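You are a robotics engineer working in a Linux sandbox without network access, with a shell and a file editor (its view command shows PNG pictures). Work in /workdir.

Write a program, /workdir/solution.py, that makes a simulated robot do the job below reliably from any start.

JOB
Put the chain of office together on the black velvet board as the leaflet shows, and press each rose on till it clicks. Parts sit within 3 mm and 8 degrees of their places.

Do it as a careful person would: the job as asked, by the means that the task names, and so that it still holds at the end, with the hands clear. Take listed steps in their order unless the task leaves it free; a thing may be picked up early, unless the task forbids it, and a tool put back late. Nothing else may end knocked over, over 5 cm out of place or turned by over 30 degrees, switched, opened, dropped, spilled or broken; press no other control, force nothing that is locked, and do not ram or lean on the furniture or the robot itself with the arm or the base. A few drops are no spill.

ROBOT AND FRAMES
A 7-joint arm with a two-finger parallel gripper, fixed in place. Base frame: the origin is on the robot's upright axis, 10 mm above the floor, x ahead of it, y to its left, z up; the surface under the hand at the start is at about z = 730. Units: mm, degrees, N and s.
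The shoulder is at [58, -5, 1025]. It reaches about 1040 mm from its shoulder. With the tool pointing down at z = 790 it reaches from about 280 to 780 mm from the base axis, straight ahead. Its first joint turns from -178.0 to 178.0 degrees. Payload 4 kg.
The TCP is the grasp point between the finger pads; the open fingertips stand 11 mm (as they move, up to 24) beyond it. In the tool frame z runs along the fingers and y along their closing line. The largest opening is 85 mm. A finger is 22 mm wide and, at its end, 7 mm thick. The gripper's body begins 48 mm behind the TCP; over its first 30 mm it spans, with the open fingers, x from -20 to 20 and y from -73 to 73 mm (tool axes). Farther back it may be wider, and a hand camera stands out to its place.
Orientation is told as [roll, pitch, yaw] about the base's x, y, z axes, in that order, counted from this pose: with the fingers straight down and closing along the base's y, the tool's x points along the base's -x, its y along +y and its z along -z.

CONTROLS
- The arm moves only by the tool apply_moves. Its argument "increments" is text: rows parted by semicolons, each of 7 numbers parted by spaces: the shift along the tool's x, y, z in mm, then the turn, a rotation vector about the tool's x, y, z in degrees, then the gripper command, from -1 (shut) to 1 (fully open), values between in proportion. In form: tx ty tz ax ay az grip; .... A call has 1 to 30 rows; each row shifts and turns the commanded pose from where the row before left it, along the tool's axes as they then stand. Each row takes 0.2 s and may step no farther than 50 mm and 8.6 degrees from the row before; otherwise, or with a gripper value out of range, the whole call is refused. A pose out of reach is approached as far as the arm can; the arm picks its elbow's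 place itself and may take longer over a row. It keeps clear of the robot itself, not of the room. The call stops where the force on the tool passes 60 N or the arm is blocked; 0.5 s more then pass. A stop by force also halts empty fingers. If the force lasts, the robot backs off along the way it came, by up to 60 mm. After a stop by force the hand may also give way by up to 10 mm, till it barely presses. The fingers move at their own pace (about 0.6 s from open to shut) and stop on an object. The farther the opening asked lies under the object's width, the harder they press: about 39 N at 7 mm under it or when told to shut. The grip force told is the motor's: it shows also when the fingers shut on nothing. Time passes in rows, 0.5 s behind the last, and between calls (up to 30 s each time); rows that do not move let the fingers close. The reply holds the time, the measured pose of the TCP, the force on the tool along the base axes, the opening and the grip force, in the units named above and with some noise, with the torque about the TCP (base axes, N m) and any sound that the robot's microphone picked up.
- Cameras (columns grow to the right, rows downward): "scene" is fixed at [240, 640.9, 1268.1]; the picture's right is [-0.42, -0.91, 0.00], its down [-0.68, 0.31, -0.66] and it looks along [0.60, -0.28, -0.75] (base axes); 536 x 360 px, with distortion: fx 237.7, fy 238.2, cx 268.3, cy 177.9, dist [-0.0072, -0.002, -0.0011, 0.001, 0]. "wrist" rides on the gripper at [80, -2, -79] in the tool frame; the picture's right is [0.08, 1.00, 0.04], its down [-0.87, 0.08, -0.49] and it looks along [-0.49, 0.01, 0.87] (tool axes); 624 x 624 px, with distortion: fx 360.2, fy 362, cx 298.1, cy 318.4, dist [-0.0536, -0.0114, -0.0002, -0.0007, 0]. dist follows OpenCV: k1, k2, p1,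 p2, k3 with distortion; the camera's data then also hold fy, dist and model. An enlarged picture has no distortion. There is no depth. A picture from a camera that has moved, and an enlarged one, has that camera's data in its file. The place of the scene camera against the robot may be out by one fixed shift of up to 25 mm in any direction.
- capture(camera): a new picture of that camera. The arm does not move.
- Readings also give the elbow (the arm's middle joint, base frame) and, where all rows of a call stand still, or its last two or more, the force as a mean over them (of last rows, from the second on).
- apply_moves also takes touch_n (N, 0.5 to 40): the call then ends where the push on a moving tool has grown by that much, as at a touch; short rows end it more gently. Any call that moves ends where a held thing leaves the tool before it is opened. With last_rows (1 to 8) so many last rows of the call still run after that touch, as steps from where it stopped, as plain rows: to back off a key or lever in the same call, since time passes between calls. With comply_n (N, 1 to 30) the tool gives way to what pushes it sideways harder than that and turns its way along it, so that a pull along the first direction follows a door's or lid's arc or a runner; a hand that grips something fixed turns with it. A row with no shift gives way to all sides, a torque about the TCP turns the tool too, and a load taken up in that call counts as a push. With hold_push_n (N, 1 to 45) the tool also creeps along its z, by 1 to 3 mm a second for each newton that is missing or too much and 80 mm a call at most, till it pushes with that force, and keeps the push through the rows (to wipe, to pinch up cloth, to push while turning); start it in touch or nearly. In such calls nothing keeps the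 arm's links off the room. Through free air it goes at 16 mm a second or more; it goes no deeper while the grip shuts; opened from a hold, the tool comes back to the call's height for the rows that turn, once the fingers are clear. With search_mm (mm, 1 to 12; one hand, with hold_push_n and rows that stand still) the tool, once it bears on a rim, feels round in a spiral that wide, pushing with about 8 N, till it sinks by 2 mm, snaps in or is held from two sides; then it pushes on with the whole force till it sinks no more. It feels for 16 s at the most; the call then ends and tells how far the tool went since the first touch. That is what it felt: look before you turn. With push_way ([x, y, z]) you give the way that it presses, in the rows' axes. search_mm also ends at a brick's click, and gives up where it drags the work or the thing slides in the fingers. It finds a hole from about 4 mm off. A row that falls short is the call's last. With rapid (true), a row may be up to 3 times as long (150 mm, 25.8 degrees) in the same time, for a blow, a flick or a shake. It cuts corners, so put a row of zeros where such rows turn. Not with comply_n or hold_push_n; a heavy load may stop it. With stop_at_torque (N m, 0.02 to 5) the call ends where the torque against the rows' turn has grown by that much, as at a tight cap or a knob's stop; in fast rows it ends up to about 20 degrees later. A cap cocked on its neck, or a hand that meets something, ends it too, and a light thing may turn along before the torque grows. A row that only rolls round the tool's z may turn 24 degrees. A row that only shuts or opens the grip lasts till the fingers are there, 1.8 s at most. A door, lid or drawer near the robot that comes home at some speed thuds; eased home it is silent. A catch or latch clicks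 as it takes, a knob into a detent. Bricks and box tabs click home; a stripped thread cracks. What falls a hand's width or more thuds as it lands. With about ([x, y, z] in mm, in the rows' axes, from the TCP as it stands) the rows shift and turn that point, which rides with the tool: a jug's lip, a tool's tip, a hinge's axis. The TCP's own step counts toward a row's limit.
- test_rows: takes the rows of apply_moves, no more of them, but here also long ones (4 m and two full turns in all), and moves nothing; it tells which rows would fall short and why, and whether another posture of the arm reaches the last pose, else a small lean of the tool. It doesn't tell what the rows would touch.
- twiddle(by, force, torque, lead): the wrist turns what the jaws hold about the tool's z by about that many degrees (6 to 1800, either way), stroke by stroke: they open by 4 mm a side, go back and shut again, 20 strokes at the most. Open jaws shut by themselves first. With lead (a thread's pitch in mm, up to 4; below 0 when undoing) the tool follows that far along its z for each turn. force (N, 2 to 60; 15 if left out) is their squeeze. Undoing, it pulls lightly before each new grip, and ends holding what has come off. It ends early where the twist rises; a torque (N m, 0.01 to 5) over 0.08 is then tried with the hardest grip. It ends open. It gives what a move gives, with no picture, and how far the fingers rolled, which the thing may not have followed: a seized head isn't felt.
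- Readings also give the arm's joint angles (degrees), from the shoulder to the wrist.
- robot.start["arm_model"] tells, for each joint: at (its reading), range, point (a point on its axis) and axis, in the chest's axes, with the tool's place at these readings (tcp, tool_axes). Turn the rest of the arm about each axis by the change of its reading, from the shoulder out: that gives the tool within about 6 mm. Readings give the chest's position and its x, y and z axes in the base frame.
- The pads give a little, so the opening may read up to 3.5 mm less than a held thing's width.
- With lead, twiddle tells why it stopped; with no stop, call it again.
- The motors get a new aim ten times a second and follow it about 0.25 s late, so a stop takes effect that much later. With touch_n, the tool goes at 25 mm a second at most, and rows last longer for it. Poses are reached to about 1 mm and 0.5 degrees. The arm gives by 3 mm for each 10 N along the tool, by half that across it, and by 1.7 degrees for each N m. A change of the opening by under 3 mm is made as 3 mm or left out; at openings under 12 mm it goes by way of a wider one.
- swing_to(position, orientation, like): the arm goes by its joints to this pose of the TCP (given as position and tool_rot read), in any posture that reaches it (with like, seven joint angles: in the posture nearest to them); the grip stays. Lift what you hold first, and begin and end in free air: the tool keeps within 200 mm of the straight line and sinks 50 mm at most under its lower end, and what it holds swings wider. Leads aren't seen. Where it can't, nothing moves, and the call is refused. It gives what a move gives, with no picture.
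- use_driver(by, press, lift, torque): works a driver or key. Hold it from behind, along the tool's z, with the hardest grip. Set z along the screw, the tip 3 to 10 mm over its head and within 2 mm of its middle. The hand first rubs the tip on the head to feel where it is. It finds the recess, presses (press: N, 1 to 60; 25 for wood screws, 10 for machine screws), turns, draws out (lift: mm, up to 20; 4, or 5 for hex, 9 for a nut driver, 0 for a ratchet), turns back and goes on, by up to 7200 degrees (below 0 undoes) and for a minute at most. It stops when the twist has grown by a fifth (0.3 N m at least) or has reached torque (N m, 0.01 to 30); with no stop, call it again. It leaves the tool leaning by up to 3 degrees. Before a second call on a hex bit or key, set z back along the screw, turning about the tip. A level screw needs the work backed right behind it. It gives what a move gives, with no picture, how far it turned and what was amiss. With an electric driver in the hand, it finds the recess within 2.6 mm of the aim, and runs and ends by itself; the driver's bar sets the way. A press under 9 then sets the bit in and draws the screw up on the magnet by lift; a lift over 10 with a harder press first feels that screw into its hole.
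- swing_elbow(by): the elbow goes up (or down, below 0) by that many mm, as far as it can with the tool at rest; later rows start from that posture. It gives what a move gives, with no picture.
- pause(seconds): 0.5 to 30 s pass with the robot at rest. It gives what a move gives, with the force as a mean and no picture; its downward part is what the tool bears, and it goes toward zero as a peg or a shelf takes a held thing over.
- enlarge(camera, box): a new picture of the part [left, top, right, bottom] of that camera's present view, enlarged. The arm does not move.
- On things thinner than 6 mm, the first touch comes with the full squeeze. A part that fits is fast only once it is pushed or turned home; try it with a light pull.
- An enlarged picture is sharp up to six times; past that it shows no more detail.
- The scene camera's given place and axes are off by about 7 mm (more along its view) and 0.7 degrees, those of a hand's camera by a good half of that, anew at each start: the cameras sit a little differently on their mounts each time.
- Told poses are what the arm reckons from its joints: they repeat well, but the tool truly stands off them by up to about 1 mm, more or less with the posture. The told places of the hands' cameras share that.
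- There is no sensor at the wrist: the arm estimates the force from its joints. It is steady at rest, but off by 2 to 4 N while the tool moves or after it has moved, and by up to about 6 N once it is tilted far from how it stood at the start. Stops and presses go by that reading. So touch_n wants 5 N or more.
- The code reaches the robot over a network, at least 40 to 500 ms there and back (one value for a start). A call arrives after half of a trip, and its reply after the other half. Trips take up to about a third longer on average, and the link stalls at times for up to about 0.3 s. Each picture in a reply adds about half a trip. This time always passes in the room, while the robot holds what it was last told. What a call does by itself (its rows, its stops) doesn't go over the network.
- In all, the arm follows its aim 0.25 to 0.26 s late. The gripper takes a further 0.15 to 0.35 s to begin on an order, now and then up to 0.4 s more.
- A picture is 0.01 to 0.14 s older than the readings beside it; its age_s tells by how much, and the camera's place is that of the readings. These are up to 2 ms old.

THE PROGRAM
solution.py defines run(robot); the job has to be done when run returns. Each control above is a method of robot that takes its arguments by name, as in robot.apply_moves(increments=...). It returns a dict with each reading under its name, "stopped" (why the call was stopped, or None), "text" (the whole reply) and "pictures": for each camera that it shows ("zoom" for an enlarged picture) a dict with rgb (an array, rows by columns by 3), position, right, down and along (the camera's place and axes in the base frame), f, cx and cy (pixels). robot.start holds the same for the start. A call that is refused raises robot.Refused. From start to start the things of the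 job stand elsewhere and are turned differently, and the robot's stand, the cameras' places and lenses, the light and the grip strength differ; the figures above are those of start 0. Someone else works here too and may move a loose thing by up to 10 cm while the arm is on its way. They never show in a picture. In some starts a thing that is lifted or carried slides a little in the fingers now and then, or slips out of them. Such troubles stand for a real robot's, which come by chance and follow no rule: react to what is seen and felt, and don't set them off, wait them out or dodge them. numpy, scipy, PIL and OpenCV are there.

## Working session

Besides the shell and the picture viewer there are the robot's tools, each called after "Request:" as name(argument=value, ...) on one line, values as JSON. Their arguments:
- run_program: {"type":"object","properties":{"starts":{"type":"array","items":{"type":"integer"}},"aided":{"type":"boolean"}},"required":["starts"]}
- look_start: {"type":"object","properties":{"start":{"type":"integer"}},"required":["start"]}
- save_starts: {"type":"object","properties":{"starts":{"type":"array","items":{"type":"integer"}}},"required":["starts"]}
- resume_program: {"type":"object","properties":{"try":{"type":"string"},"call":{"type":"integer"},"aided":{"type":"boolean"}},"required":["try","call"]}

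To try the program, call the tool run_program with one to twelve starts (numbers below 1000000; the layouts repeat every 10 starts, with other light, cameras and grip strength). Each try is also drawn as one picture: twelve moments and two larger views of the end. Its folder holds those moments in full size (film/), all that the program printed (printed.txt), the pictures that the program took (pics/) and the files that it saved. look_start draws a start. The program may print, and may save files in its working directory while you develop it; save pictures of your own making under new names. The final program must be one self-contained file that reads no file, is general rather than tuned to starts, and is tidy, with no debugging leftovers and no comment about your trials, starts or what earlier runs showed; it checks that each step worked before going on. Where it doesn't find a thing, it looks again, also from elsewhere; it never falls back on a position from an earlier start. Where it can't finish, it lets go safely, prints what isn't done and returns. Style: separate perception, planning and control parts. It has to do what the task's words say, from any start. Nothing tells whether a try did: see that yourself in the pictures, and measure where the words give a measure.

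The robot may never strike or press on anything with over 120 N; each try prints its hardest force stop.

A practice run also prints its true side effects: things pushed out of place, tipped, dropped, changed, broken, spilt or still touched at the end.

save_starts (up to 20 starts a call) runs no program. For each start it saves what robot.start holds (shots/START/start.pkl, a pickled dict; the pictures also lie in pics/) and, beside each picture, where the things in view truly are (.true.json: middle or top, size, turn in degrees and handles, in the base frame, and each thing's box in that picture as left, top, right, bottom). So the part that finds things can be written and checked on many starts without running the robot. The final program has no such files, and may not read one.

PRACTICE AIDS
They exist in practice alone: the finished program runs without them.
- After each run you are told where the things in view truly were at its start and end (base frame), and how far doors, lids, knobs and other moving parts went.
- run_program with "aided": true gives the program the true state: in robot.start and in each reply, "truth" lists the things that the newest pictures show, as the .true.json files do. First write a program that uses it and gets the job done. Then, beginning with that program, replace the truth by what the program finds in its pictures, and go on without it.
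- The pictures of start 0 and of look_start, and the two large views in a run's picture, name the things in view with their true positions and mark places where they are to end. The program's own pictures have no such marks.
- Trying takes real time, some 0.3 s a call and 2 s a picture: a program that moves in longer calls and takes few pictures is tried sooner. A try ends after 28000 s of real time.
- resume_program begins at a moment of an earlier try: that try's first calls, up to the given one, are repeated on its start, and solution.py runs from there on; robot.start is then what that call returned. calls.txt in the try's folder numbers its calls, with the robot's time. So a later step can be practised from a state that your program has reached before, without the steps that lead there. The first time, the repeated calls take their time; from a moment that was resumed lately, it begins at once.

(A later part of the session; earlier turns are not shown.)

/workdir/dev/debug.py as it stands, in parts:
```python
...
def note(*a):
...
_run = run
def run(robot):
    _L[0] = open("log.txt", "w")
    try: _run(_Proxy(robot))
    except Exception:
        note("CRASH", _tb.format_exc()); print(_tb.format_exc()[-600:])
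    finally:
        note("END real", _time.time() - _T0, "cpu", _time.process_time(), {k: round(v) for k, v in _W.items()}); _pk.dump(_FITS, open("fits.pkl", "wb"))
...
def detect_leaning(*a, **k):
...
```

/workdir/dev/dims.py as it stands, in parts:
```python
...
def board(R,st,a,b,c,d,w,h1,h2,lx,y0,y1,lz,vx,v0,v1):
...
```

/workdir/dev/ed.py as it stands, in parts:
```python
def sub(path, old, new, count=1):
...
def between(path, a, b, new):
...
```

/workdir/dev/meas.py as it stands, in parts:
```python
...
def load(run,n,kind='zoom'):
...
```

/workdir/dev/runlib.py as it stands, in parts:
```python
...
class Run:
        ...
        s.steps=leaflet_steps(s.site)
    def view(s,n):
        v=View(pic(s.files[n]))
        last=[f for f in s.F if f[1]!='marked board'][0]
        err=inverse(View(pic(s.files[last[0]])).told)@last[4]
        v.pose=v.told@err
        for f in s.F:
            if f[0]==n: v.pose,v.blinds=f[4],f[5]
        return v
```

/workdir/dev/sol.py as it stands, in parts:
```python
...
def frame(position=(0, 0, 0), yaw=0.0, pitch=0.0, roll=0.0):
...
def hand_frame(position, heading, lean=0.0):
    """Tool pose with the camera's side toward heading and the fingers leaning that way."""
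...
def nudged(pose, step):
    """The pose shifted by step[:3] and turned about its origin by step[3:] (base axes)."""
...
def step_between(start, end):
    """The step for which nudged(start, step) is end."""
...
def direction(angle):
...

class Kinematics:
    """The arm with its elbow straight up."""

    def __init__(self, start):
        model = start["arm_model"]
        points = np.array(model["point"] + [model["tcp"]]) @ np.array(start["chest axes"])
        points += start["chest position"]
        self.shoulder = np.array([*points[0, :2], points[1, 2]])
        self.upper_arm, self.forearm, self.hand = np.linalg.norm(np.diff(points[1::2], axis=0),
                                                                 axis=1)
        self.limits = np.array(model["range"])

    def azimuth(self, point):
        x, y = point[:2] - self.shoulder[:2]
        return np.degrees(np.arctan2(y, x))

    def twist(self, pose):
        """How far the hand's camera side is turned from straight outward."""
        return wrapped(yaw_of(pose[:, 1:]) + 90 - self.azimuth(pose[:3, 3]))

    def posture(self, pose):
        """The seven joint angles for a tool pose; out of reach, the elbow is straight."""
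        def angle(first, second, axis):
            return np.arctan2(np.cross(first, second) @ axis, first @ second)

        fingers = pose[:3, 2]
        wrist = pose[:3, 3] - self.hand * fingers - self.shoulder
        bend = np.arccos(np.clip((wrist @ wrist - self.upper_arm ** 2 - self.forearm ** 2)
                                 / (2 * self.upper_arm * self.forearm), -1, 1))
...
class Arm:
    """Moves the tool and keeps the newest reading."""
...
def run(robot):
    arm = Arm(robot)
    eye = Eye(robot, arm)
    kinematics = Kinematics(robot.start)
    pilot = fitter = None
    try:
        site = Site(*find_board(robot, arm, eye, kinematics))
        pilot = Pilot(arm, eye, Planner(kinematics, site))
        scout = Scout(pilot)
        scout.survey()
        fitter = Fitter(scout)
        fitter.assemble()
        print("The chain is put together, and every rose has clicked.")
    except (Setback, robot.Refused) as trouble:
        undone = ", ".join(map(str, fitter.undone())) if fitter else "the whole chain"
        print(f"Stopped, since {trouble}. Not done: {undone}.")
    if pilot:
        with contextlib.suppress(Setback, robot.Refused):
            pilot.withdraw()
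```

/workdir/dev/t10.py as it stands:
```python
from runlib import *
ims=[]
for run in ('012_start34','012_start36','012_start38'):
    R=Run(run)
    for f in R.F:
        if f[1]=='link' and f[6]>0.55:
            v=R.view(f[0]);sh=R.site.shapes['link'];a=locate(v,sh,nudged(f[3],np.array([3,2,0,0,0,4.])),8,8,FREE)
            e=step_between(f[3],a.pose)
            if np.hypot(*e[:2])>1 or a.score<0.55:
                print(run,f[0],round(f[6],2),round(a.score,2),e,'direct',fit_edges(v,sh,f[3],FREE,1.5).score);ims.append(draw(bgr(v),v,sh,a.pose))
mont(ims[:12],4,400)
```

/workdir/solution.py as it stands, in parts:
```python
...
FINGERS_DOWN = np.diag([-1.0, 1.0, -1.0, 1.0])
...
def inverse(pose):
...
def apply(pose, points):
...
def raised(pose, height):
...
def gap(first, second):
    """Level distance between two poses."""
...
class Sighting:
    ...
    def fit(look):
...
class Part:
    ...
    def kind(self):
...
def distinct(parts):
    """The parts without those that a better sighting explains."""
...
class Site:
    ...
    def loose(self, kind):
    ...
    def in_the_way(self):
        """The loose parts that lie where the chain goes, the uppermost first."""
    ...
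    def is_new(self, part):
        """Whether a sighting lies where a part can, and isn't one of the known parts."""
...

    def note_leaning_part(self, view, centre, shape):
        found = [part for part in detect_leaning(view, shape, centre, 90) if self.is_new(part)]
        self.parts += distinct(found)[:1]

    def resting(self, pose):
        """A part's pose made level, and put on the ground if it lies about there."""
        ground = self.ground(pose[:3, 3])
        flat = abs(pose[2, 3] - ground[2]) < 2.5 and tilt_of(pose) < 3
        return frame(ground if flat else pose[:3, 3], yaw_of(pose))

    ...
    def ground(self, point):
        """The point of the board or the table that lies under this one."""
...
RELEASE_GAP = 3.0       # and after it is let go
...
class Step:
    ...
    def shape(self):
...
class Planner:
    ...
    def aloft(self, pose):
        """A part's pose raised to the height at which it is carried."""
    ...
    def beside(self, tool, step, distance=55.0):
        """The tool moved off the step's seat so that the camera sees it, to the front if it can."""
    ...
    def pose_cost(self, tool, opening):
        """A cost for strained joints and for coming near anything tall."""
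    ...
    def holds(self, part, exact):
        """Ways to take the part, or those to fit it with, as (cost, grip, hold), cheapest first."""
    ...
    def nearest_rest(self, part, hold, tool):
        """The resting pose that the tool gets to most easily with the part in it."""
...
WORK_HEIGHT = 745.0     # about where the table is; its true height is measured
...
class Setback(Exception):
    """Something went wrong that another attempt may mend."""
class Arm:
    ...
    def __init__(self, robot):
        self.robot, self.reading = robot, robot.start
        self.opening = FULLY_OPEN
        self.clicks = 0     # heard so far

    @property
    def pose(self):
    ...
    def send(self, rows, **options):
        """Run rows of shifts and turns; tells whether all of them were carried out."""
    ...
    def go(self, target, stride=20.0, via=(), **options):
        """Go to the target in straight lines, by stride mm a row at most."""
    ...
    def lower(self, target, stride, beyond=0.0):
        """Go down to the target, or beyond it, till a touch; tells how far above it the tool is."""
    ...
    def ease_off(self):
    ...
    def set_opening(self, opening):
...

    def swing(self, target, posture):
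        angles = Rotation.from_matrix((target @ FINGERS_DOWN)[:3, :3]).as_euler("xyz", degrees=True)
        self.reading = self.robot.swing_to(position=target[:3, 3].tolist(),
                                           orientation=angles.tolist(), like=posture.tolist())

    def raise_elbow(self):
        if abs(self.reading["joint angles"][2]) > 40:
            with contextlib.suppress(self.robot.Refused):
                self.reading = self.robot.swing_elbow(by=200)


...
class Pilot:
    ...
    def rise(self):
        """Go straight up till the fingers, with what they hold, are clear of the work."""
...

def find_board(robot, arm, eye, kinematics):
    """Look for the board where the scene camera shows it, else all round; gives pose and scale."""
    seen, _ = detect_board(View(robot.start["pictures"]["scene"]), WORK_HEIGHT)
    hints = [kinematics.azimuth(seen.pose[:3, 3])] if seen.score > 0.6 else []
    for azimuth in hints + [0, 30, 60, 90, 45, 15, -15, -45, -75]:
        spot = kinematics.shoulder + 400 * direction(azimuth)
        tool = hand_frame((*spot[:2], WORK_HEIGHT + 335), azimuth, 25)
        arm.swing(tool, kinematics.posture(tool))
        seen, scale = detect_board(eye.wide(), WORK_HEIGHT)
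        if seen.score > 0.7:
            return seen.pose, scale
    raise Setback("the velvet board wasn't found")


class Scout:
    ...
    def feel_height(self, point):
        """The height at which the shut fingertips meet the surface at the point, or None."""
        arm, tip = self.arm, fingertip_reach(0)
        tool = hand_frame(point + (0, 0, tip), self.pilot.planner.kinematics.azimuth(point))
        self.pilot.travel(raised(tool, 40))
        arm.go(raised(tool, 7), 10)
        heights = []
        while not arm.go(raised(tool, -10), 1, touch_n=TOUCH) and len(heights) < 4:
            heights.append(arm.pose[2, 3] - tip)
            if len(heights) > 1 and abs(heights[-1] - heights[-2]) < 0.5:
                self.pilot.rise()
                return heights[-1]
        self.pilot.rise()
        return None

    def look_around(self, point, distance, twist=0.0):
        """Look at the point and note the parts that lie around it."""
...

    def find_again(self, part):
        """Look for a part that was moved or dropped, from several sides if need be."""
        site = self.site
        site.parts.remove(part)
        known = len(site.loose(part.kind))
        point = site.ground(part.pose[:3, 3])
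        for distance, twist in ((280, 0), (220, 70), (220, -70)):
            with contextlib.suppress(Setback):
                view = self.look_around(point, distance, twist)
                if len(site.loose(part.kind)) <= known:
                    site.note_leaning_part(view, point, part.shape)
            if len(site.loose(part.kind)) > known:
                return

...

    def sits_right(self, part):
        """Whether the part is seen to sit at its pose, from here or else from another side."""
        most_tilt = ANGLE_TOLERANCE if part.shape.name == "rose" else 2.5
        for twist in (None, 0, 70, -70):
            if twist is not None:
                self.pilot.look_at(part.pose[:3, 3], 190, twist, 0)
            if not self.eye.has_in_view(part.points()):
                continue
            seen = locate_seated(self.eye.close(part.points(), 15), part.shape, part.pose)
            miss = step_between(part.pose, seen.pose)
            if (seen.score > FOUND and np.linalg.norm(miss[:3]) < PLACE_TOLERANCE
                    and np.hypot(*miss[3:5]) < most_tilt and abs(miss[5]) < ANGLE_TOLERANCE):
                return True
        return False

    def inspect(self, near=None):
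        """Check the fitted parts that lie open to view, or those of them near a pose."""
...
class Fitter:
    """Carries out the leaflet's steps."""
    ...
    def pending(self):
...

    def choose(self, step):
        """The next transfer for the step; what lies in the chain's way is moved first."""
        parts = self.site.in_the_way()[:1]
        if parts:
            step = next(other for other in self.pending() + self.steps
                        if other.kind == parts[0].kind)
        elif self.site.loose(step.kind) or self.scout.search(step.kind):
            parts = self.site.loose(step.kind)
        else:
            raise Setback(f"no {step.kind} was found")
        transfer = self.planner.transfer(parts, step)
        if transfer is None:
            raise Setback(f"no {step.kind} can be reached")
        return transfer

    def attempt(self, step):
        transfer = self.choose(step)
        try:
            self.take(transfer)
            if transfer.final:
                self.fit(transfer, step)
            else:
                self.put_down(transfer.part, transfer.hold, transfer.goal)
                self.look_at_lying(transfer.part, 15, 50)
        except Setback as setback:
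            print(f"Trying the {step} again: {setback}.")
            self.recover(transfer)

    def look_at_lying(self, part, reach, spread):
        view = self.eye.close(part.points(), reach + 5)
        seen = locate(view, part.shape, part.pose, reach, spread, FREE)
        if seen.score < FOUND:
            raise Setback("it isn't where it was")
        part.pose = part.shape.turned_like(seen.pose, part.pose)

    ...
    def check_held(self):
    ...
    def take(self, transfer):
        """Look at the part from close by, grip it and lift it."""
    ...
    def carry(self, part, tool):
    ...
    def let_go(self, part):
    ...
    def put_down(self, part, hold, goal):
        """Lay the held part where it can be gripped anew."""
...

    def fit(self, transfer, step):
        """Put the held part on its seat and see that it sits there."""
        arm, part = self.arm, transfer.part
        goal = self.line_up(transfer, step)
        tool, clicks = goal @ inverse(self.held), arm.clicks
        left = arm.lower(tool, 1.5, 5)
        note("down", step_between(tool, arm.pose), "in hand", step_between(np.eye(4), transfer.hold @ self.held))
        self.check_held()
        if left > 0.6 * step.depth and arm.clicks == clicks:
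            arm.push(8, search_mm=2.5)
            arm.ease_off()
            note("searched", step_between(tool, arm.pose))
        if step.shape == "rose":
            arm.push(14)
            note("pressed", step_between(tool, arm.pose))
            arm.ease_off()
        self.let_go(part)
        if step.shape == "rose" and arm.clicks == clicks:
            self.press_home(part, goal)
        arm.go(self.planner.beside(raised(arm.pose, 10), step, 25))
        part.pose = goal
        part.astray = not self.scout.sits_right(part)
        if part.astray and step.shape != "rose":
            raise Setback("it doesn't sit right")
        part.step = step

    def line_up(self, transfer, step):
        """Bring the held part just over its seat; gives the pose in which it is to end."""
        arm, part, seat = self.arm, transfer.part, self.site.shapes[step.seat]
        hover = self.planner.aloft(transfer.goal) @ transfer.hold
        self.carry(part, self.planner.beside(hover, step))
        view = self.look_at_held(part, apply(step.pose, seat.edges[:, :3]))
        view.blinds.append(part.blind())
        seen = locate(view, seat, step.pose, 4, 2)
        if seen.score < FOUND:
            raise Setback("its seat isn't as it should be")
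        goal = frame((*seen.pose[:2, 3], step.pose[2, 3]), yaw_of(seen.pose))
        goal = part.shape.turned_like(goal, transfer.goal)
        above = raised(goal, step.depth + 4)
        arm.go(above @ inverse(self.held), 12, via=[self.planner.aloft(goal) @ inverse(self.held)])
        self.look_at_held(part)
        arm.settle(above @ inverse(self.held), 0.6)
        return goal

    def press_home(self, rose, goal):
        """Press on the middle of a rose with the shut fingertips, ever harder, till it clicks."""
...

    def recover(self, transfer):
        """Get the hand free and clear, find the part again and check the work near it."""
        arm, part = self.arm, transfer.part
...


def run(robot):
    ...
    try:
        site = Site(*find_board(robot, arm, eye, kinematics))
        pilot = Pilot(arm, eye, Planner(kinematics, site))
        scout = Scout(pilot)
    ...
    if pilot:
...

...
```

View /workdir/dev/m.png

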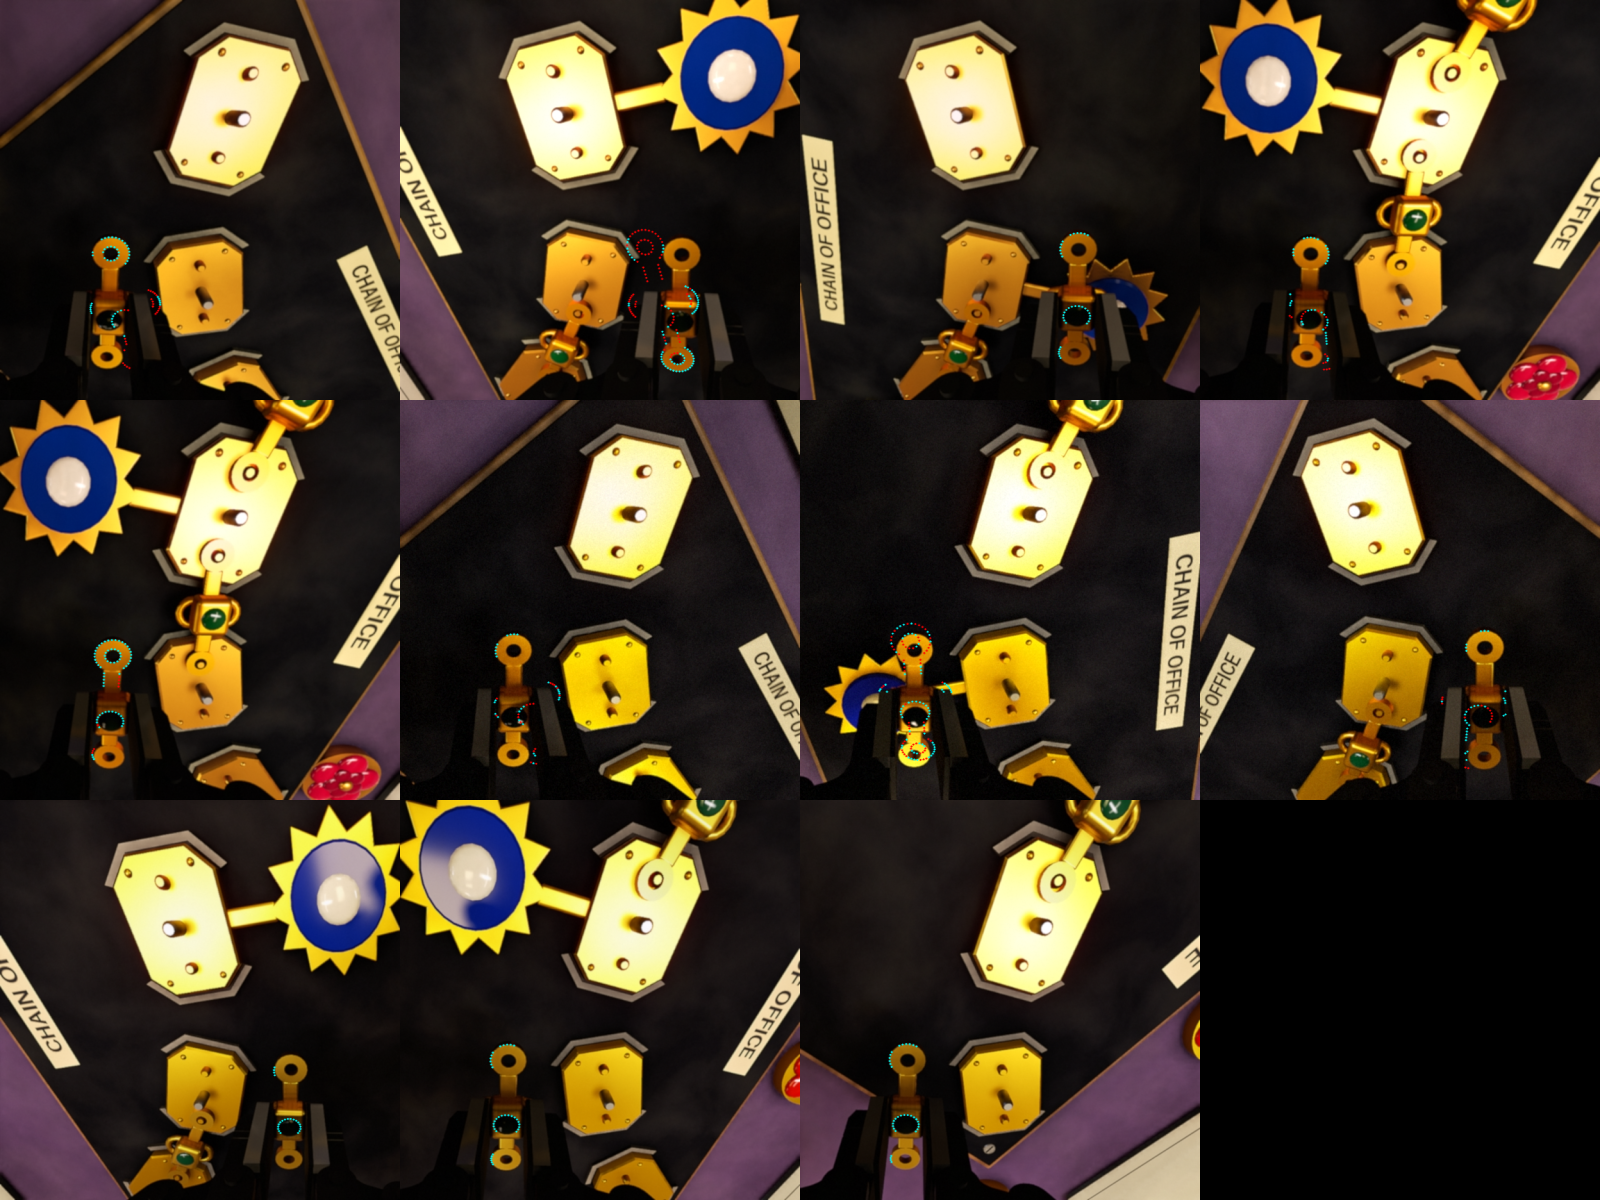

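```bash
cd /workdir && sed -i 's/v.pose,v.blinds=f\[4\],f\[5\]/v.pose,v.blinds=f[4],f[5][:None if own else 13]/; s/def view(s,n)/def view(s,n,own=False)/' dev/runlib.py && python dev/t10.py 2>&1 | tail -8; cat > dev/stats.py <<'E'
import sys,re,glob,numpy as np
np.set_printoptions(precision=2,suppress=True,linewidth=170)
D={};down=[]
for r in sys.argv[1:]:
  for f in sorted(glob.glob(f'runs/{r}*/log.txt')):
    for l in open(f):
        m=re.match(r'\s+(locate|seated) ([a-z ]+) s=([\d.]+).*d= \[(.*)\]',l)
        if m:
            d=np.array(m[4].split(),float);D.setdefault((m[1],m[2]),[]).append((float(m[3]),np.hypot(*d[:2]),d[2],np.hypot(*d[3:5]),abs(d[5])))
        m=re.match(r'\s+down \[(.*?)\]',l)
        if m: down.append(np.array(m[1].split(),float))
for k,v in sorted(D.items()):
    v=np.array(v);print(k,len(v),'lowest',np.sort(v[:,0])[:6],'med',np.median(v,0),'p95',np.percentile(v,95,axis=0)[1:])
down=np.array(down);print('down z',np.sort(down[:,2])[[0,1,2,len(down)//2]],np.sort(down[:,2])[-10:],'xy',np.sort(np.hypot(down[:,0],down[:,1]))[[len(down)//2,-3,-2,-1]])
E
python dev/stats.py 012_start31 012_start36 012_start37 012_start38; grep -h calib runs/012*/log.txt | grep -v None
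```

```text
Traceback (most recent call last):
  File "/workdir/dev/t10.py", line 11, in <module>
    mont(ims[:12],4,400)
    ~~~~^^^^^^^^^^^^^^^^
  File "/workdir/dev/common.py", line 26, in mont
    H=max(i.shape[0] for i in ims);W=max(i.shape[1] for i in ims)
ValueError: max() iterable argument is empty
('locate', 'link') 52 lowest [0.6  0.62 0.66 0.67 0.68 0.69] med [ 0.83  1.02 -1.15  0.38  0.08] p95 [1.88 1.6  1.01 0.39]
('locate', 'marked board') 40 lowest [0.65 0.66 0.74 0.75 0.76 0.79] med [0.92 0.48 0.27 0.24 0.03] p95 [3.98 5.25 0.46 0.31]
('locate', 'nest') 20 lowest [0.84 0.89 0.91 0.93 0.93 0.93] med [ 0.95  0.22 -0.06  0.03  0.02] p95 [0.44 0.28 0.05 0.06]
('locate', 'pegs') 16 lowest [0.55 0.56 0.61 0.62 0.63 0.64] med [ 0.66  0.44 -0.11  0.04  0.17] p95 [0.67 0.6  0.08 0.42]
('locate', 'pendant') 22 lowest [0.07 0.13 0.55 0.56 0.6  0.66] med [0.74 0.66 0.1  0.48 0.07] p95 [4.55 0.89 4.93 4.02]
('locate', 'plate') 50 lowest [0.69 0.72 0.75 0.76 0.77 0.81] med [ 0.88  0.35 -0.04  0.12  0.07] p95 [1.17 0.79 0.35 0.48]
('locate', 'post') 20 lowest [0.7  0.71 0.73 0.73 0.74 0.74] med [0.79 0.51 0.3  0.03 0.17] p95 [0.75 0.58 0.05 0.57]
('locate', 'rose') 73 lowest [0.   0.56 0.58 0.72 0.72 0.73] med [ 0.92  0.4  -0.08  0.22  0.13] p95 [2.34 0.58 0.73 3.08]
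('seated', 'link') 32 lowest [0.8  0.81 0.81 0.81 0.82 0.84] med [ 0.92  0.63 -0.12  0.27  0.15] p95 [1.12 0.28 0.72 0.46]
('seated', 'pendant') 4 lowest [0.74 0.75 0.77 0.77] med [0.76 0.33 0.15 0.32 0.1 ] p95 [0.66 0.28 0.36 0.23]
('seated', 'plate') 16 lowest [0.88 0.89 0.92 0.92 0.92 0.93] med [0.94 0.34 0.23 0.15 0.06] p95 [0.6  0.42 0.32 0.22]
('seated', 'rose') 40 lowest [0.73 0.83 0.84 0.84 0.87 0.87] med [0.94 0.37 0.1  0.3  0.12] p95 [0.74 0.63 1.16 0.44]
down z [-0.39 -0.38 -0.24  0.32] [0.93 1.   1.03 1.06 1.09 1.18 1.21 1.35 1.53 6.94] xy [0.46 1.01 1.06 1.34]
   calib [ 0.59 -3.23  5.95  0.15  0.08  0.67] [534.83 131.33 755.44] -80.221 1.083 felt 755.419
   calib [ 1.17 -0.4  -0.66 -0.16 -0.38  0.11] [343.18 463.27 746.21] -47.422 1.033 felt 746.219
   calib [ 0.55 -0.17 -4.49  0.08 -0.17 -0.12] [ 436.19 -333.5   757.22] -126.554 1.017 felt 757.219
   calib [ 1.25  0.74 -1.59 -0.03  0.23  0.23] [634.35 168.27 745.68] -91.099 1.010 felt 745.719
   calib [ 1.62  0.88  4.04 -0.38  0.38 -0.01] [372.59 415.11 744.63] -57.327 0.958 felt 744.619
```

Request:
save_starts(starts=[39])

```text
shots/39: start.pkl, pics/000_scene.true.json, pics/000_wrist.true.json
```

```bash
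cd /workdir && python - <<'E'
import pickle,numpy as np
for s in list(range(20))+[39]:
    d=pickle.load(open(f'shots/{s}/start.pkl','rb'));print(s,d['position'],d['tool_rot'],d['joint angles'])
print(d['arm_model']['range'])
E
grep -h "swing_t" runs/01[0-2]*/log.txt | grep '^#' | sed 's/array//g; s/  */ /g' | cut -c1-250 | sed 's/F=.*q=/q=/' | head -30
```

```text
0 [407.1, 122.0, 998.3] [0.0, -0.2, -0.1] [-18.7, 16.8, -48.4, 102.1, 13.7, 67.0, 146.1]
1 [442.8, 123.8, 1009.2] [0.0, -0.1, -0.1] [-14.4, 20.3, -43.9, 94.9, 14.8, 70.7, 147.2]
2 [451.7, 86.4, 1059.4] [0.0, -0.1, 0.0] [-31.7, 24.5, -65.4, 87.9, 22.4, 82.0, 145.1]
3 [277.6, 365.8, 1023.2] [0.0, 0.0, 0.0] [58.7, 17.5, -0.5, 89.9, 0.2, 72.7, 120.8]
4 [541.7, -47.5, 1021.2] [0.0, -0.1, -0.1] [20.4, 28.4, 42.6, 79.9, -19.2, 78.9, -157.6]
5 [315.9, 334.0, 1000.2] [0.0, 0.0, 0.0] [52.2, 17.8, -0.2, 93.8, 0.1, 68.4, 127.6]
6 [22.3, -375.4, 1088.5] [0.1, 0.1, 0.1] [-94.8, 9.0, 1.4, 88.7, -0.2, 82.3, -83.8]
7 [513.2, -180.7, 1013.9] [-0.1, -0.2, 0.1] [2.0, 28.5, 38.9, 80.0, -17.9, 77.5, -142.5]
8 [438.5, 31.8, 1079.5] [0.0, -0.1, -0.1] [-47.7, 28.0, -81.6, 88.3, 27.8, 87.5, 145.8]
9 [41.1, 473.5, 1007.6] [0.0, 0.0, 0.1] [92.3, 24.3, 0.2, 82.6, -0.1, 73.1, 88.0]
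10 [351.6, 285.9, 978.1] [0.0, 0.0, 0.0] [37.2, 17.9, -9.4, 98.4, 3.2, 64.0, 132.5]
11 [471.3, 11.7, 1080.4] [0.1, 0.2, -0.1] [-44.0, 30.7, -76.1, 82.6, 29.5, 89.5, 149.6]
12 [46.1, 457.3, 1045.0] [0.0, 0.0, 0.0] [90.7, 20.9, -1.3, 80.8, 0.5, 78.4, 88.0]
13 [482.6, -250.0, 1018.9] [0.0, 0.0, 0.0] [-10.1, 28.0, 33.7, 78.4, -15.4, 78.1, -136.1]
14 [436.2, 145.7, 1029.4] [0.0, 0.0, 0.0] [-20.4, 24.5, -60.3, 91.8, 21.8, 76.5, 137.1]
15 [431.6, -330.5, 988.0] [0.0, 0.0, 0.0] [-37.6, 28.1, 6.7, 80.2, -3.3, 71.8, -135.4]
16 [456.3, -59.5, 1039.6] [0.0, -0.1, -0.1] [118.5, -45.6, 80.9, 93.9, 45.0, 93.7, 142.3]
17 [448.4, 224.1, 981.5] [-0.1, -0.1, 0.1] [8.8, 25.5, -31.2, 90.1, 14.0, 68.3, 137.4]
18 [56.9, 472.9, 990.8] [-0.1, 0.0, 0.3] [90.2, 24.9, -0.1, 84.8, 0.0, 70.3, 90.1]
19 [-13.3, 478.8, 987.6] [0.0, 0.0, 0.0] [94.6, 26.8, -6.1, 82.7, 2.9, 70.7, 79.0]
39 [459.4, 26.5, 1073.3] [0.0, 0.0, 0.0] [-45.0, 40.3, -93.2, 85.8, 40.5, 95.2, 135.2]
[[-175.0, 175.0], [-126.0, 126.0], [-175.0, 175.0], [2.0, 145.0], [-175.0, 175.0], [-117.0, 117.0], [-175.0, 175.0]]
#1 swing_t {'position': ([ 411., 191., 1080.]), 'orientation': ([ 0., 25., -151.]), 'like': ([ 29., -5., 0., 110., 0., 50., -0.])} -> t=8.6 p=[410.8, 190.6, 1079.9] r=[0.1, 25.2, -151.3] q=[28, -5, 0, 110, 0, 49, 0]
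#1 swing_t {'position': ([ 248., 353., 1080.]), 'orientation': ([ 0., 25., -118.]), 'like': ([ 62., -5., 0., 110., 0., 50., -0.])} -> t=6.8 p=[247.7, 353.3, 1080.1] r=[-0.1, 25.2, -117.9] q=[64, -5, 2, 110, 0, 49, 0]
#1 swing_t {'position': ([ 451., 84., 1080.]), 'orientation': ([ 0., 25., -168.]), 'like': ([ 12., -5., 0., 110., 0., 50., -0.])} -> t=8.5 p=[451.3, 84.1, 1080.7] r=[-0.1, 24.9, -167.8] q=[14, -5, 2, 110, 0, 50, 0]
#1 swing_t {'position': ([ 440., 126., 1080.]), 'orientation': ([ 0., 25., -162.]), 'like': ([ 18., -5., 0., 110., 0., 50., -0.])} -> t=8.3 p=[439.9, 125.4, 1079.9] r=[0.1, 24.9, -161.7] q=[15, -4, -3, 110, 0, 50, 0]
#1 swing_t {'position': ([ 288., 328., 1080.]), 'orientation': ([ 0., 25., -125.]), 'like': ([ 55., -5., 0., 110., -0., 50., 0.])} -> t=5.2 p=[288.5, 328.0, 1080.4] r=[-0.1, 25.0, -125.0] q=[54, -5, -1, 110, 0, 50, 0]
#1 swing_t {'position': ([ 449., 94., 1080.]), 'orientation': ([ 0., 25., -166.]), 'like': ([ 14., -5., 0., 110., 0., 50., -0.])} -> t=8.4 p=[448.7, 93.5, 1080.5] r=[0.0, 25.0, -166.3] q=[10, -5, -3, 110, -1, 50, 1]
#1 swing_t {'position': ([ 261., 346., 1080.]), 'orientation': ([ 0., 25., -120.]), 'like': ([ 60., -5., 0., 110., -0., 50., 0.])} -> t=8.4 p=[260.5, 345.8, 1079.7] r=[-0.1, 25.0, -120.3] q=[52, -4, -7, 110, -1, 50, 1]
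#1 swing_t {'position': ([ 351., -274., 1080.]), 'orientation': ([ 0., 25., 137.]), 'like': ([-43., -5., 0., 110., -0., 50., 0.])} -> t=6.2 p=[351.1, -274.2, 1079.8] r=[0.1, 25.2, 136.8] q=[-44, -5, 0, 110, 0, 49, 0]
#1 swing_t {'position': ([ 445., 107., 1080.]), 'orientation': ([ 0., 25., -164.]), 'like': ([ 16., -5., 0., 110., 0., 50., -0.])} -> t=8.2 p=[445.6, 107.0, 1080.5] r=[0.0, 25.2, -164.7] q=[10, -5, -5, 110, -1, 49, 1]
#1 swing_t {'position': ([ 313., 310., 1080.]), 'orientation': ([ 0., 25., -129.]), 'like': ([ 51., -5., 0., 110., 0., 50., -0.])} -> t=9.2 p=[312.9, 310.5, 1080.7] r=[-0.2, 25.0, -129.0] q=[47, -4, -3, 110, -1, 50, 2]
```

```bash
cd /workdir && python - <<'E'
import sys; sys.path.insert(0,'dev')
from ed import *
between('P','class Kinematics:','    def azimuth(self, point):','''class Kinematics:
    """Relates tool poses to joint angles; of the arm's postures it picks that with the elbow up."""

    def __init__(self, start, tool):
        model, chest = start["arm_model"], np.array(start["chest axes"])
        points = np.array(model["point"] + [model["tcp"]]) @ chest + start["chest position"]
        self.joints = list(zip(points, np.array(model["axis"]) @ chest, model["at"]))
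        self.start_tool = tool
        self.shoulder = np.array([*points[0, :2], points[1, 2]])
        self.upper_arm, self.forearm, self.hand = np.linalg.norm(np.diff(points[1::2], axis=0),
                                                                 axis=1)
        self.limits = np.array(model["range"])

    def tool_pose(self, angles):
        pose = np.eye(4)
        for (point, axis, start), angle in zip(self.joints, angles):
            turn = np.array([0, 0, 0, *axis]) * (angle - start)
            pose = pose @ nudged(frame(point), turn) @ frame(-point)
        return pose @ self.start_tool

''')
sub('C','kinematics = Kinematics(robot.start)','kinematics = Kinematics(robot.start, arm.pose)')
E
cat > dev/t11.py <<'E'
from common import *
class R: pass
for s,az in ((39,58),(16,-43),(8,55),(11,16),(9,58),(6,60),(12,-43),(13,60)):
    r=R();r.start=pickle.load(open(f'shots/{s}/start.pkl','rb'));a=Arm(r);K=Kinematics(r.start,a.pose)
    spot=K.shoulder+400*direction(az);T=hand_frame((*spot[:2],1080),az,25);q1=K.posture(T);q0=np.array(r.start['joint angles'])
    P=np.array([K.tool_pose(q0+(q1-q0)*t)[:3,3] for t in np.linspace(0,1,9)])
    print(s,'fk err',step_between(T,K.tool_pose(q1)),'z',P[:,2].round(),'r',np.hypot(P[:,0],P[:,1]).max().round())
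    q=q0.copy();q[[1,3,4,5]]=0,95,0,65
    P=np.array([K.tool_pose(a+(b-a)*t)[:3,3] for a,b in((q0,q),(q,q1)) for t in np.linspace(0,1,5)]);print('    via upright z',P[:,2].round(),'r',np.hypot(P[:,0],P[:,1]).max().round())
E
python dev/t11.py
```

```text
39 fk err [-1.4   0.64 -0.17  0.03 -0.03  0.06] z [1073. 1048. 1029. 1017. 1014. 1019. 1032. 1053. 1080.] r 460.0
    via upright z [1073. 1105. 1124. 1131. 1127. 1127. 1110. 1098. 1089. 1080.] r 460.0
16 fk err [ 0.85  1.14  0.23  0.07 -0.01 -0.02] z [1039. 1090. 1132. 1160. 1173. 1168. 1148. 1117. 1080.] r 460.0
    via upright z [1039. 1081. 1110. 1125. 1128. 1128. 1112. 1100. 1091. 1080.] r 484.0
8 fk err [-1.01  0.54 -0.21 -0.03  0.01 -0.05] z [1079. 1059. 1045. 1036. 1034. 1038. 1048. 1062. 1080.] r 440.0
    via upright z [1079. 1098. 1112. 1121. 1127. 1127. 1111. 1099. 1090. 1080.] r 458.0
11 fk err [-0.38  1.18  0.19 -0.01 -0.03  0.02] z [1080. 1062. 1050. 1042. 1040. 1044. 1052. 1065. 1080.] r 471.0
    via upright z [1080. 1101. 1116. 1124. 1127. 1127. 1112. 1100. 1090. 1080.] r 471.0
9 fk err [-1.47  0.55 -0.22 -0.01  0.    0.05] z [1007. 1019. 1030. 1040. 1050. 1058. 1066. 1073. 1080.] r 475.0
    via upright z [1007. 1040. 1072. 1101. 1127. 1127. 1115. 1103. 1091. 1080.] r 475.0
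6 fk err [-1.3   0.33 -0.04  0.02 -0.06  0.01] z [1089. 1086. 1083. 1081. 1080. 1079. 1079. 1079. 1080.] r 453.0
    via upright z [1089. 1096. 1105. 1115. 1127. 1127. 1115. 1103. 1092. 1080.] r 468.0
12 fk err [ 0.96  1.08 -0.1   0.02  0.02  0.03] z [1045. 1050. 1056. 1061. 1065. 1069. 1073. 1077. 1080.] r 487.0
    via upright z [1045. 1067. 1088. 1108. 1127. 1127. 1115. 1103. 1092. 1080.] r 466.0
13 fk err [-1.16  0.56 -0.09 -0.   -0.01 -0.03] z [1019. 1026. 1033. 1041. 1049. 1057. 1065. 1073. 1080.] r 544.0
    via upright z [1019. 1052. 1081. 1106. 1127. 1127. 1115. 1103. 1091. 1080.] r 544.0
```

```bash
cd /workdir && python - <<'E'
import sys; sys.path.insert(0,'dev')
from ed import *
sub('C','''        self.clicks = 0     # heard so far
''','''        self.clicks = 0     # heard so far
        self.kinematics = Kinematics(robot.start, self.pose)
''')
between('C','    def swing(self, target, posture):','    def raise_elbow(self):','''    def swing(self, posture, splits=3):
        """Go to these joint angles, in stages where the tool's way is too bent for one."""
        target = self.kinematics.tool_pose(posture)
        angles = Rotation.from_matrix((target @ FINGERS_DOWN)[:3, :3]).as_euler("xyz", degrees=True)
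        try:
            self.reading = self.robot.swing_to(position=target[:3, 3].tolist(),
                                               orientation=angles.tolist(), like=posture.tolist())
        except self.robot.Refused:
            if not splits:
                raise
            self.swing((posture + self.reading["joint angles"]) / 2, splits - 1)
            self.swing(posture, splits - 1)

    def stand_up(self):
        """Bring the upper arm upright: from there the arm can turn round without sinking."""
        posture = np.array(self.reading["joint angles"])
        posture[[1, 3, 4, 5]] = -5, 100, 0, 65
        with contextlib.suppress(self.robot.Refused):
            self.swing(posture)

''')
sub('C','def find_board(robot, arm, eye, kinematics):','def find_board(robot, arm, eye):')
sub('C','''    hints = [kinematics.azimuth(seen.pose[:3, 3])] if seen.score > 0.6 else []
''','''    hints = [arm.kinematics.azimuth(seen.pose[:3, 3])] if seen.score > 0.6 else []
    arm.stand_up()
''')
sub('C','''        spot = kinematics.shoulder + 400 * direction(azimuth)
        tool = hand_frame((*spot[:2], WORK_HEIGHT + 335), azimuth, 25)
        arm.swing(tool, kinematics.posture(tool))
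''','''        spot = arm.kinematics.shoulder + 400 * direction(azimuth)
        arm.swing(arm.kinematics.posture(hand_frame((*spot[:2], WORK_HEIGHT + 335), azimuth, 25)))
''')
sub('C','''    kinematics = Kinematics(robot.start, arm.pose)
''','')
sub('C','find_board(robot, arm, eye, kinematics))','find_board(robot, arm, eye))')
sub('C','Planner(kinematics, site))','Planner(arm.kinematics, site))')
sub('C','self.pilot.planner.kinematics.azimuth(point)','arm.kinematics.azimuth(point)')

between('C','    def find_again(self, part):','    def sits_right(self, part):','''    def seek(self, kind, looks):
        """Take the looks (point, distance, twist) till one more part of this kind is known."""
        site = self.site
        known = len(site.loose(kind))
        for point, distance, twist in looks:
            with contextlib.suppress(Setback):
                view = self.look_around(point, distance, twist)
                if len(site.loose(kind)) <= known and distance < 300:
                    site.note_leaning_part(view, point, kind)
            if len(site.loose(kind)) > known:
                return

    def find_again(self, part):
        """Look for a part that was moved or dropped, from several sides if need be."""
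        self.site.parts.remove(part)
        point = self.site.ground(part.pose[:3, 3])
        self.seek(part.kind, [(point, 280, 0), (point, 220, 70), (point, 220, -70)])

    def search(self, kind):
        """Search the board and the whole table, nearer and from other sides, for a part."""
        site, looks = self.site, []
        for shift, twist in ((0, 0), (-70, 60), (70, -60)):
            looks += [(apply(site.board, (x + shift / 2, y, 0)), 230, twist)
                      for x in (-150, 0, 150) for y in (-80, 50)]
            looks += [(apply(site.table, (x + shift, y, 0)), 360, twist) for x, y in self.TILES]
        self.seek(kind, looks)

''')
between('M','    def note_leaning_part(','    def resting(self, pose):','''    def note_leaning_part(self, view, centre, kind):
        found = detect_leaning(view, self.shapes[kind.split()[-1]], centre, 90)
        self.parts += distinct([p for p in found if p.kind == kind and self.is_new(p)])[:1]

''')
between('C','    def choose(self, step):','    def look_at_lying(self','''    def choose(self, step):
        """The next transfer for the step; what lies in the chain's way is moved first."""
        site = self.site
        if len(site.loose(step.kind)) < sum(other.kind == step.kind for other in self.pending()):
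            self.scout.search(step.kind)
        parts = site.in_the_way()[:1] or site.loose(step.kind)
        if not parts:
            raise Setback(f"no {step.kind} was found")
        aim = next(other for other in self.pending() + self.steps if other.kind == parts[0].kind)
        transfer = self.planner.transfer(parts, aim)
        if transfer is None:
            raise Setback(f"no {aim.kind} can be reached")
        return transfer

    def attempt(self, step):
        transfer = self.choose(step)
        try:
            self.take(transfer)
            if transfer.final:
                self.fit(transfer, step)
            else:
                self.put_down(transfer.part, transfer.hold, transfer.goal)
                self.look_at_lying(transfer.part, 15, 50)
        except Setback as setback:
            print(f"Trouble with the {transfer.part.kind}: {setback}.")
            self.free_hand(transfer)
            self.take_stock(transfer, step)

''')
between('C','    def fit(self, transfer, step):','    def line_up(self','''    def fit(self, transfer, step):
        """Put the held part on its seat and see that it sits there."""
        arm, part, clicks = self.arm, transfer.part, self.arm.clicks
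        goal = self.line_up(transfer, step)
        self.insert(goal @ inverse(self.held), step.depth)
        if step.shape == "rose":
            arm.push(14)
            arm.ease_off()
        self.let_go(part)
        if step.shape == "rose":
            if arm.clicks == clicks:
                self.press_home(part, goal)
            part.step = step
        arm.go(self.planner.beside(raised(arm.pose, 10), step, 25))
        part.pose = goal
        part.astray = not self.scout.sits_right(part)
        if part.astray and not part.step:
            raise Setback("it doesn't sit right")
        part.step = step

    def insert(self, tool, depth):
        """Lower the held part into or over its seat, feeling for it if it meets the rim."""
        arm, clicks = self.arm, self.arm.clicks
        left = arm.lower(tool, 1.5, 5)
        if arm.clicks == clicks:
            self.check_held()
            if 0.6 * depth < left < depth + 3:
                arm.push(8, search_mm=2.5)
                arm.ease_off()
        if arm.clicks == clicks and arm.pose[2, 3] - tool[2, 3] > max(0.7 * depth, 3.2):
            raise Setback("it doesn't go down")

''')
between('C','    def recover(self, transfer):','def run(robot):','''    def free_hand(self, transfer):
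        """Lay down what is still held, and lift the hand clear."""
        arm, part = self.arm, transfer.part
        if self.held is not None and arm.holding:
            with contextlib.suppress(Setback):
                self.pilot.rise()
                self.put_down(part, transfer.hold,
                              self.planner.nearest_rest(part, transfer.hold, arm.pose))
        if self.held is not None:
            if arm.holding:
                arm.lower(raised(arm.pose, self.site.table[2, 3] - arm.pose[2, 3]), 2.5)
            part.pose, self.held = arm.pose @ self.held, None
        arm.set_opening(max(arm.opening, arm.width + 2 * RELEASE_GAP))
        self.pilot.rise()

    def take_stock(self, transfer, step):
        """After a setback, see where the part is and whether the work near it still holds."""
        part, spot = transfer.part, transfer.part.pose
        if transfer.final and step.shape != "rose" and gap(spot, step.pose) < 15:
            part.pose = transfer.goal
            if self.scout.sits_right(part):
                part.step, part.astray = step, False
        if not part.step:
            self.scout.find_again(part)
        self.scout.inspect(spot)


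''')
E
cat >> dev/debug.py <<'E'
_lower = Arm.lower
def _lower2(self, target, stride, beyond=0.0):
    r = _lower(self, target, stride, beyond)
    if stride == 1.5: note("down", step_between(target, self.pose))
    return r
Arm.lower = _lower2
E
cat > dev/faults.py <<'E'

# ---- practice only: the program itself lets go of parts over the chain, to exercise the recovery ----
_seen = set(); _rng = [None]
_lu = Fitter.line_up
def _lu2(self, transfer, step):
    arm = self.arm
    if _rng[0] is None: _rng[0] = np.random.default_rng(int(abs(arm.robot.start["position"][1]) * 10))
    rng = _rng[0]
    if step not in _seen:
        _seen.add(step)
        if rng.random() < 0.65:
            hover = self.planner.aloft(transfer.goal) @ transfer.hold
            off = rng.uniform(0, 35) * direction(rng.uniform(0, 360))
            tool = nudged(hover, np.array([*off, 0, 0, rng.uniform(-30, 30)]))
            if self.planner.pose_cost(tool, 50) < 100:
                self.carry(transfer.part, tool)
                arm.set_opening(arm.width + 14); arm.send(np.zeros((2, 6)))
                r = arm.robot.capture(camera="wrist")
                T = r.get("truth") or []
                T = T.get("things", T) if isinstance(T, dict) else T
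                note("INJECT", step, [(t["name"][:14], t["centre"], t.get("size")) for t in T if "centre" in t and step.shape[:4] in t["name"] and np.hypot(*(np.array(t["centre"][:2]) - tool[:2, 3])) < 70], "board", self.site.board[2, 3])
                raise Setback("it slipped out of the fingers")
    return _lu(self, transfer, step)
Fitter.line_up = _lu2
_early = [0]
_fit = Fitter.fit
def _fit2(self, transfer, step):
    if step is self.steps[-2] and step in _seen and not _early[0] or step is self.steps[-4] and not _early[0] and step not in _seen:
        _early[0] = 1; _seen.add(step); arm = self.arm
        push = arm.push
        self.insert = lambda tool, depth: arm.go(raised(tool, 3.5), 2)
        def once(force, **k):
            del arm.push, self.insert
        arm.push = once
        note("INJECT early release")
    return _fit(self, transfer, step)
Fitter.fit = _fit2
E
cat > build.sh <<'E'
#!/bin/sh
# build.sh [final|faults]
cd /workdir; cat src/[a-z]_*.py > solution.py
[ "$1" = final ] || cat dev/debug.py >> solution.py
[ "$1" = faults ] && cat dev/faults.py >> solution.py
python -c "import ast;ast.parse(open('/workdir/solution.py').read())" && wc -l solution.py
E
./build.sh faults; grep -n "note(" src/*.py; cat dev/t4.py | head -30
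```

```text
1889 solution.py
from common import *
def site_of(s):
    T=truth(s);z=T[0]['foot_top_z'][0];L=s%10 or 10
    st=pickle.load(open(f'shots/{s}/start.pkl','rb'));sc=[t for t in T if 'pend' in t['name']][0]['size'][1]/114.5
    B=pickle.load(open(f'/tmp/b{L}.pkl','rb'));i=int(np.argmax([b[1] for b in B]))
    site=Site(frame((*B[i][0][:2,3],z+11*sc),yaw_of(B[i][0])),sc)
    v=View(pic(sorted(glob.glob(f'runs/007_start{L}/pics/*wrist.png'))[1:][i]))
    site.leaflet,site.leaflet_half=find_leaflet(v,raised(B[i][0],-11))
    site.outline,site.outline_half=site.table@frame((0,88,0)),np.array([590,292.])
    for t in T:
        if t['name'] in KIND:
            k=KIND[t['name']].split();p=frame((*t['centre'][:2],z),t['yaw'])
            if k[-1]=='pendant':p=p@frame((0,36.5*sc,0))
            site.parts.append(Part(site.shapes[k[-1]],p,k[0] if len(k)>1 else ''))
    return st,site
if __name__=='__main__':
  for s in (10,1,2,3,4,5,6,7,8,9):
    st,site=site_of(s);pl=Planner(Kinematics(st),site);placed=[];o=[];t0=time.time()
    for step in leaflet_steps(site):
        for n in range(3):
            t=pl.transfer([p for p in site.parts if p.kind==step.kind and p not in placed],step)
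            if t is None: o.append(f'{step}:NONE');break
            o.append(f"{step.kind[:2]}{'' if t.final else '*'}:{t.cost:.0f}/a{t.grip.across}/l{np.degrees(np.arcsin(t.hold[2,0])):.0f}")
            t.part.pose=t.goal
            if t.final: placed.append(t.part);break
    print(s,' '.join(o),f'{time.time()-t0:.0f}s')
```

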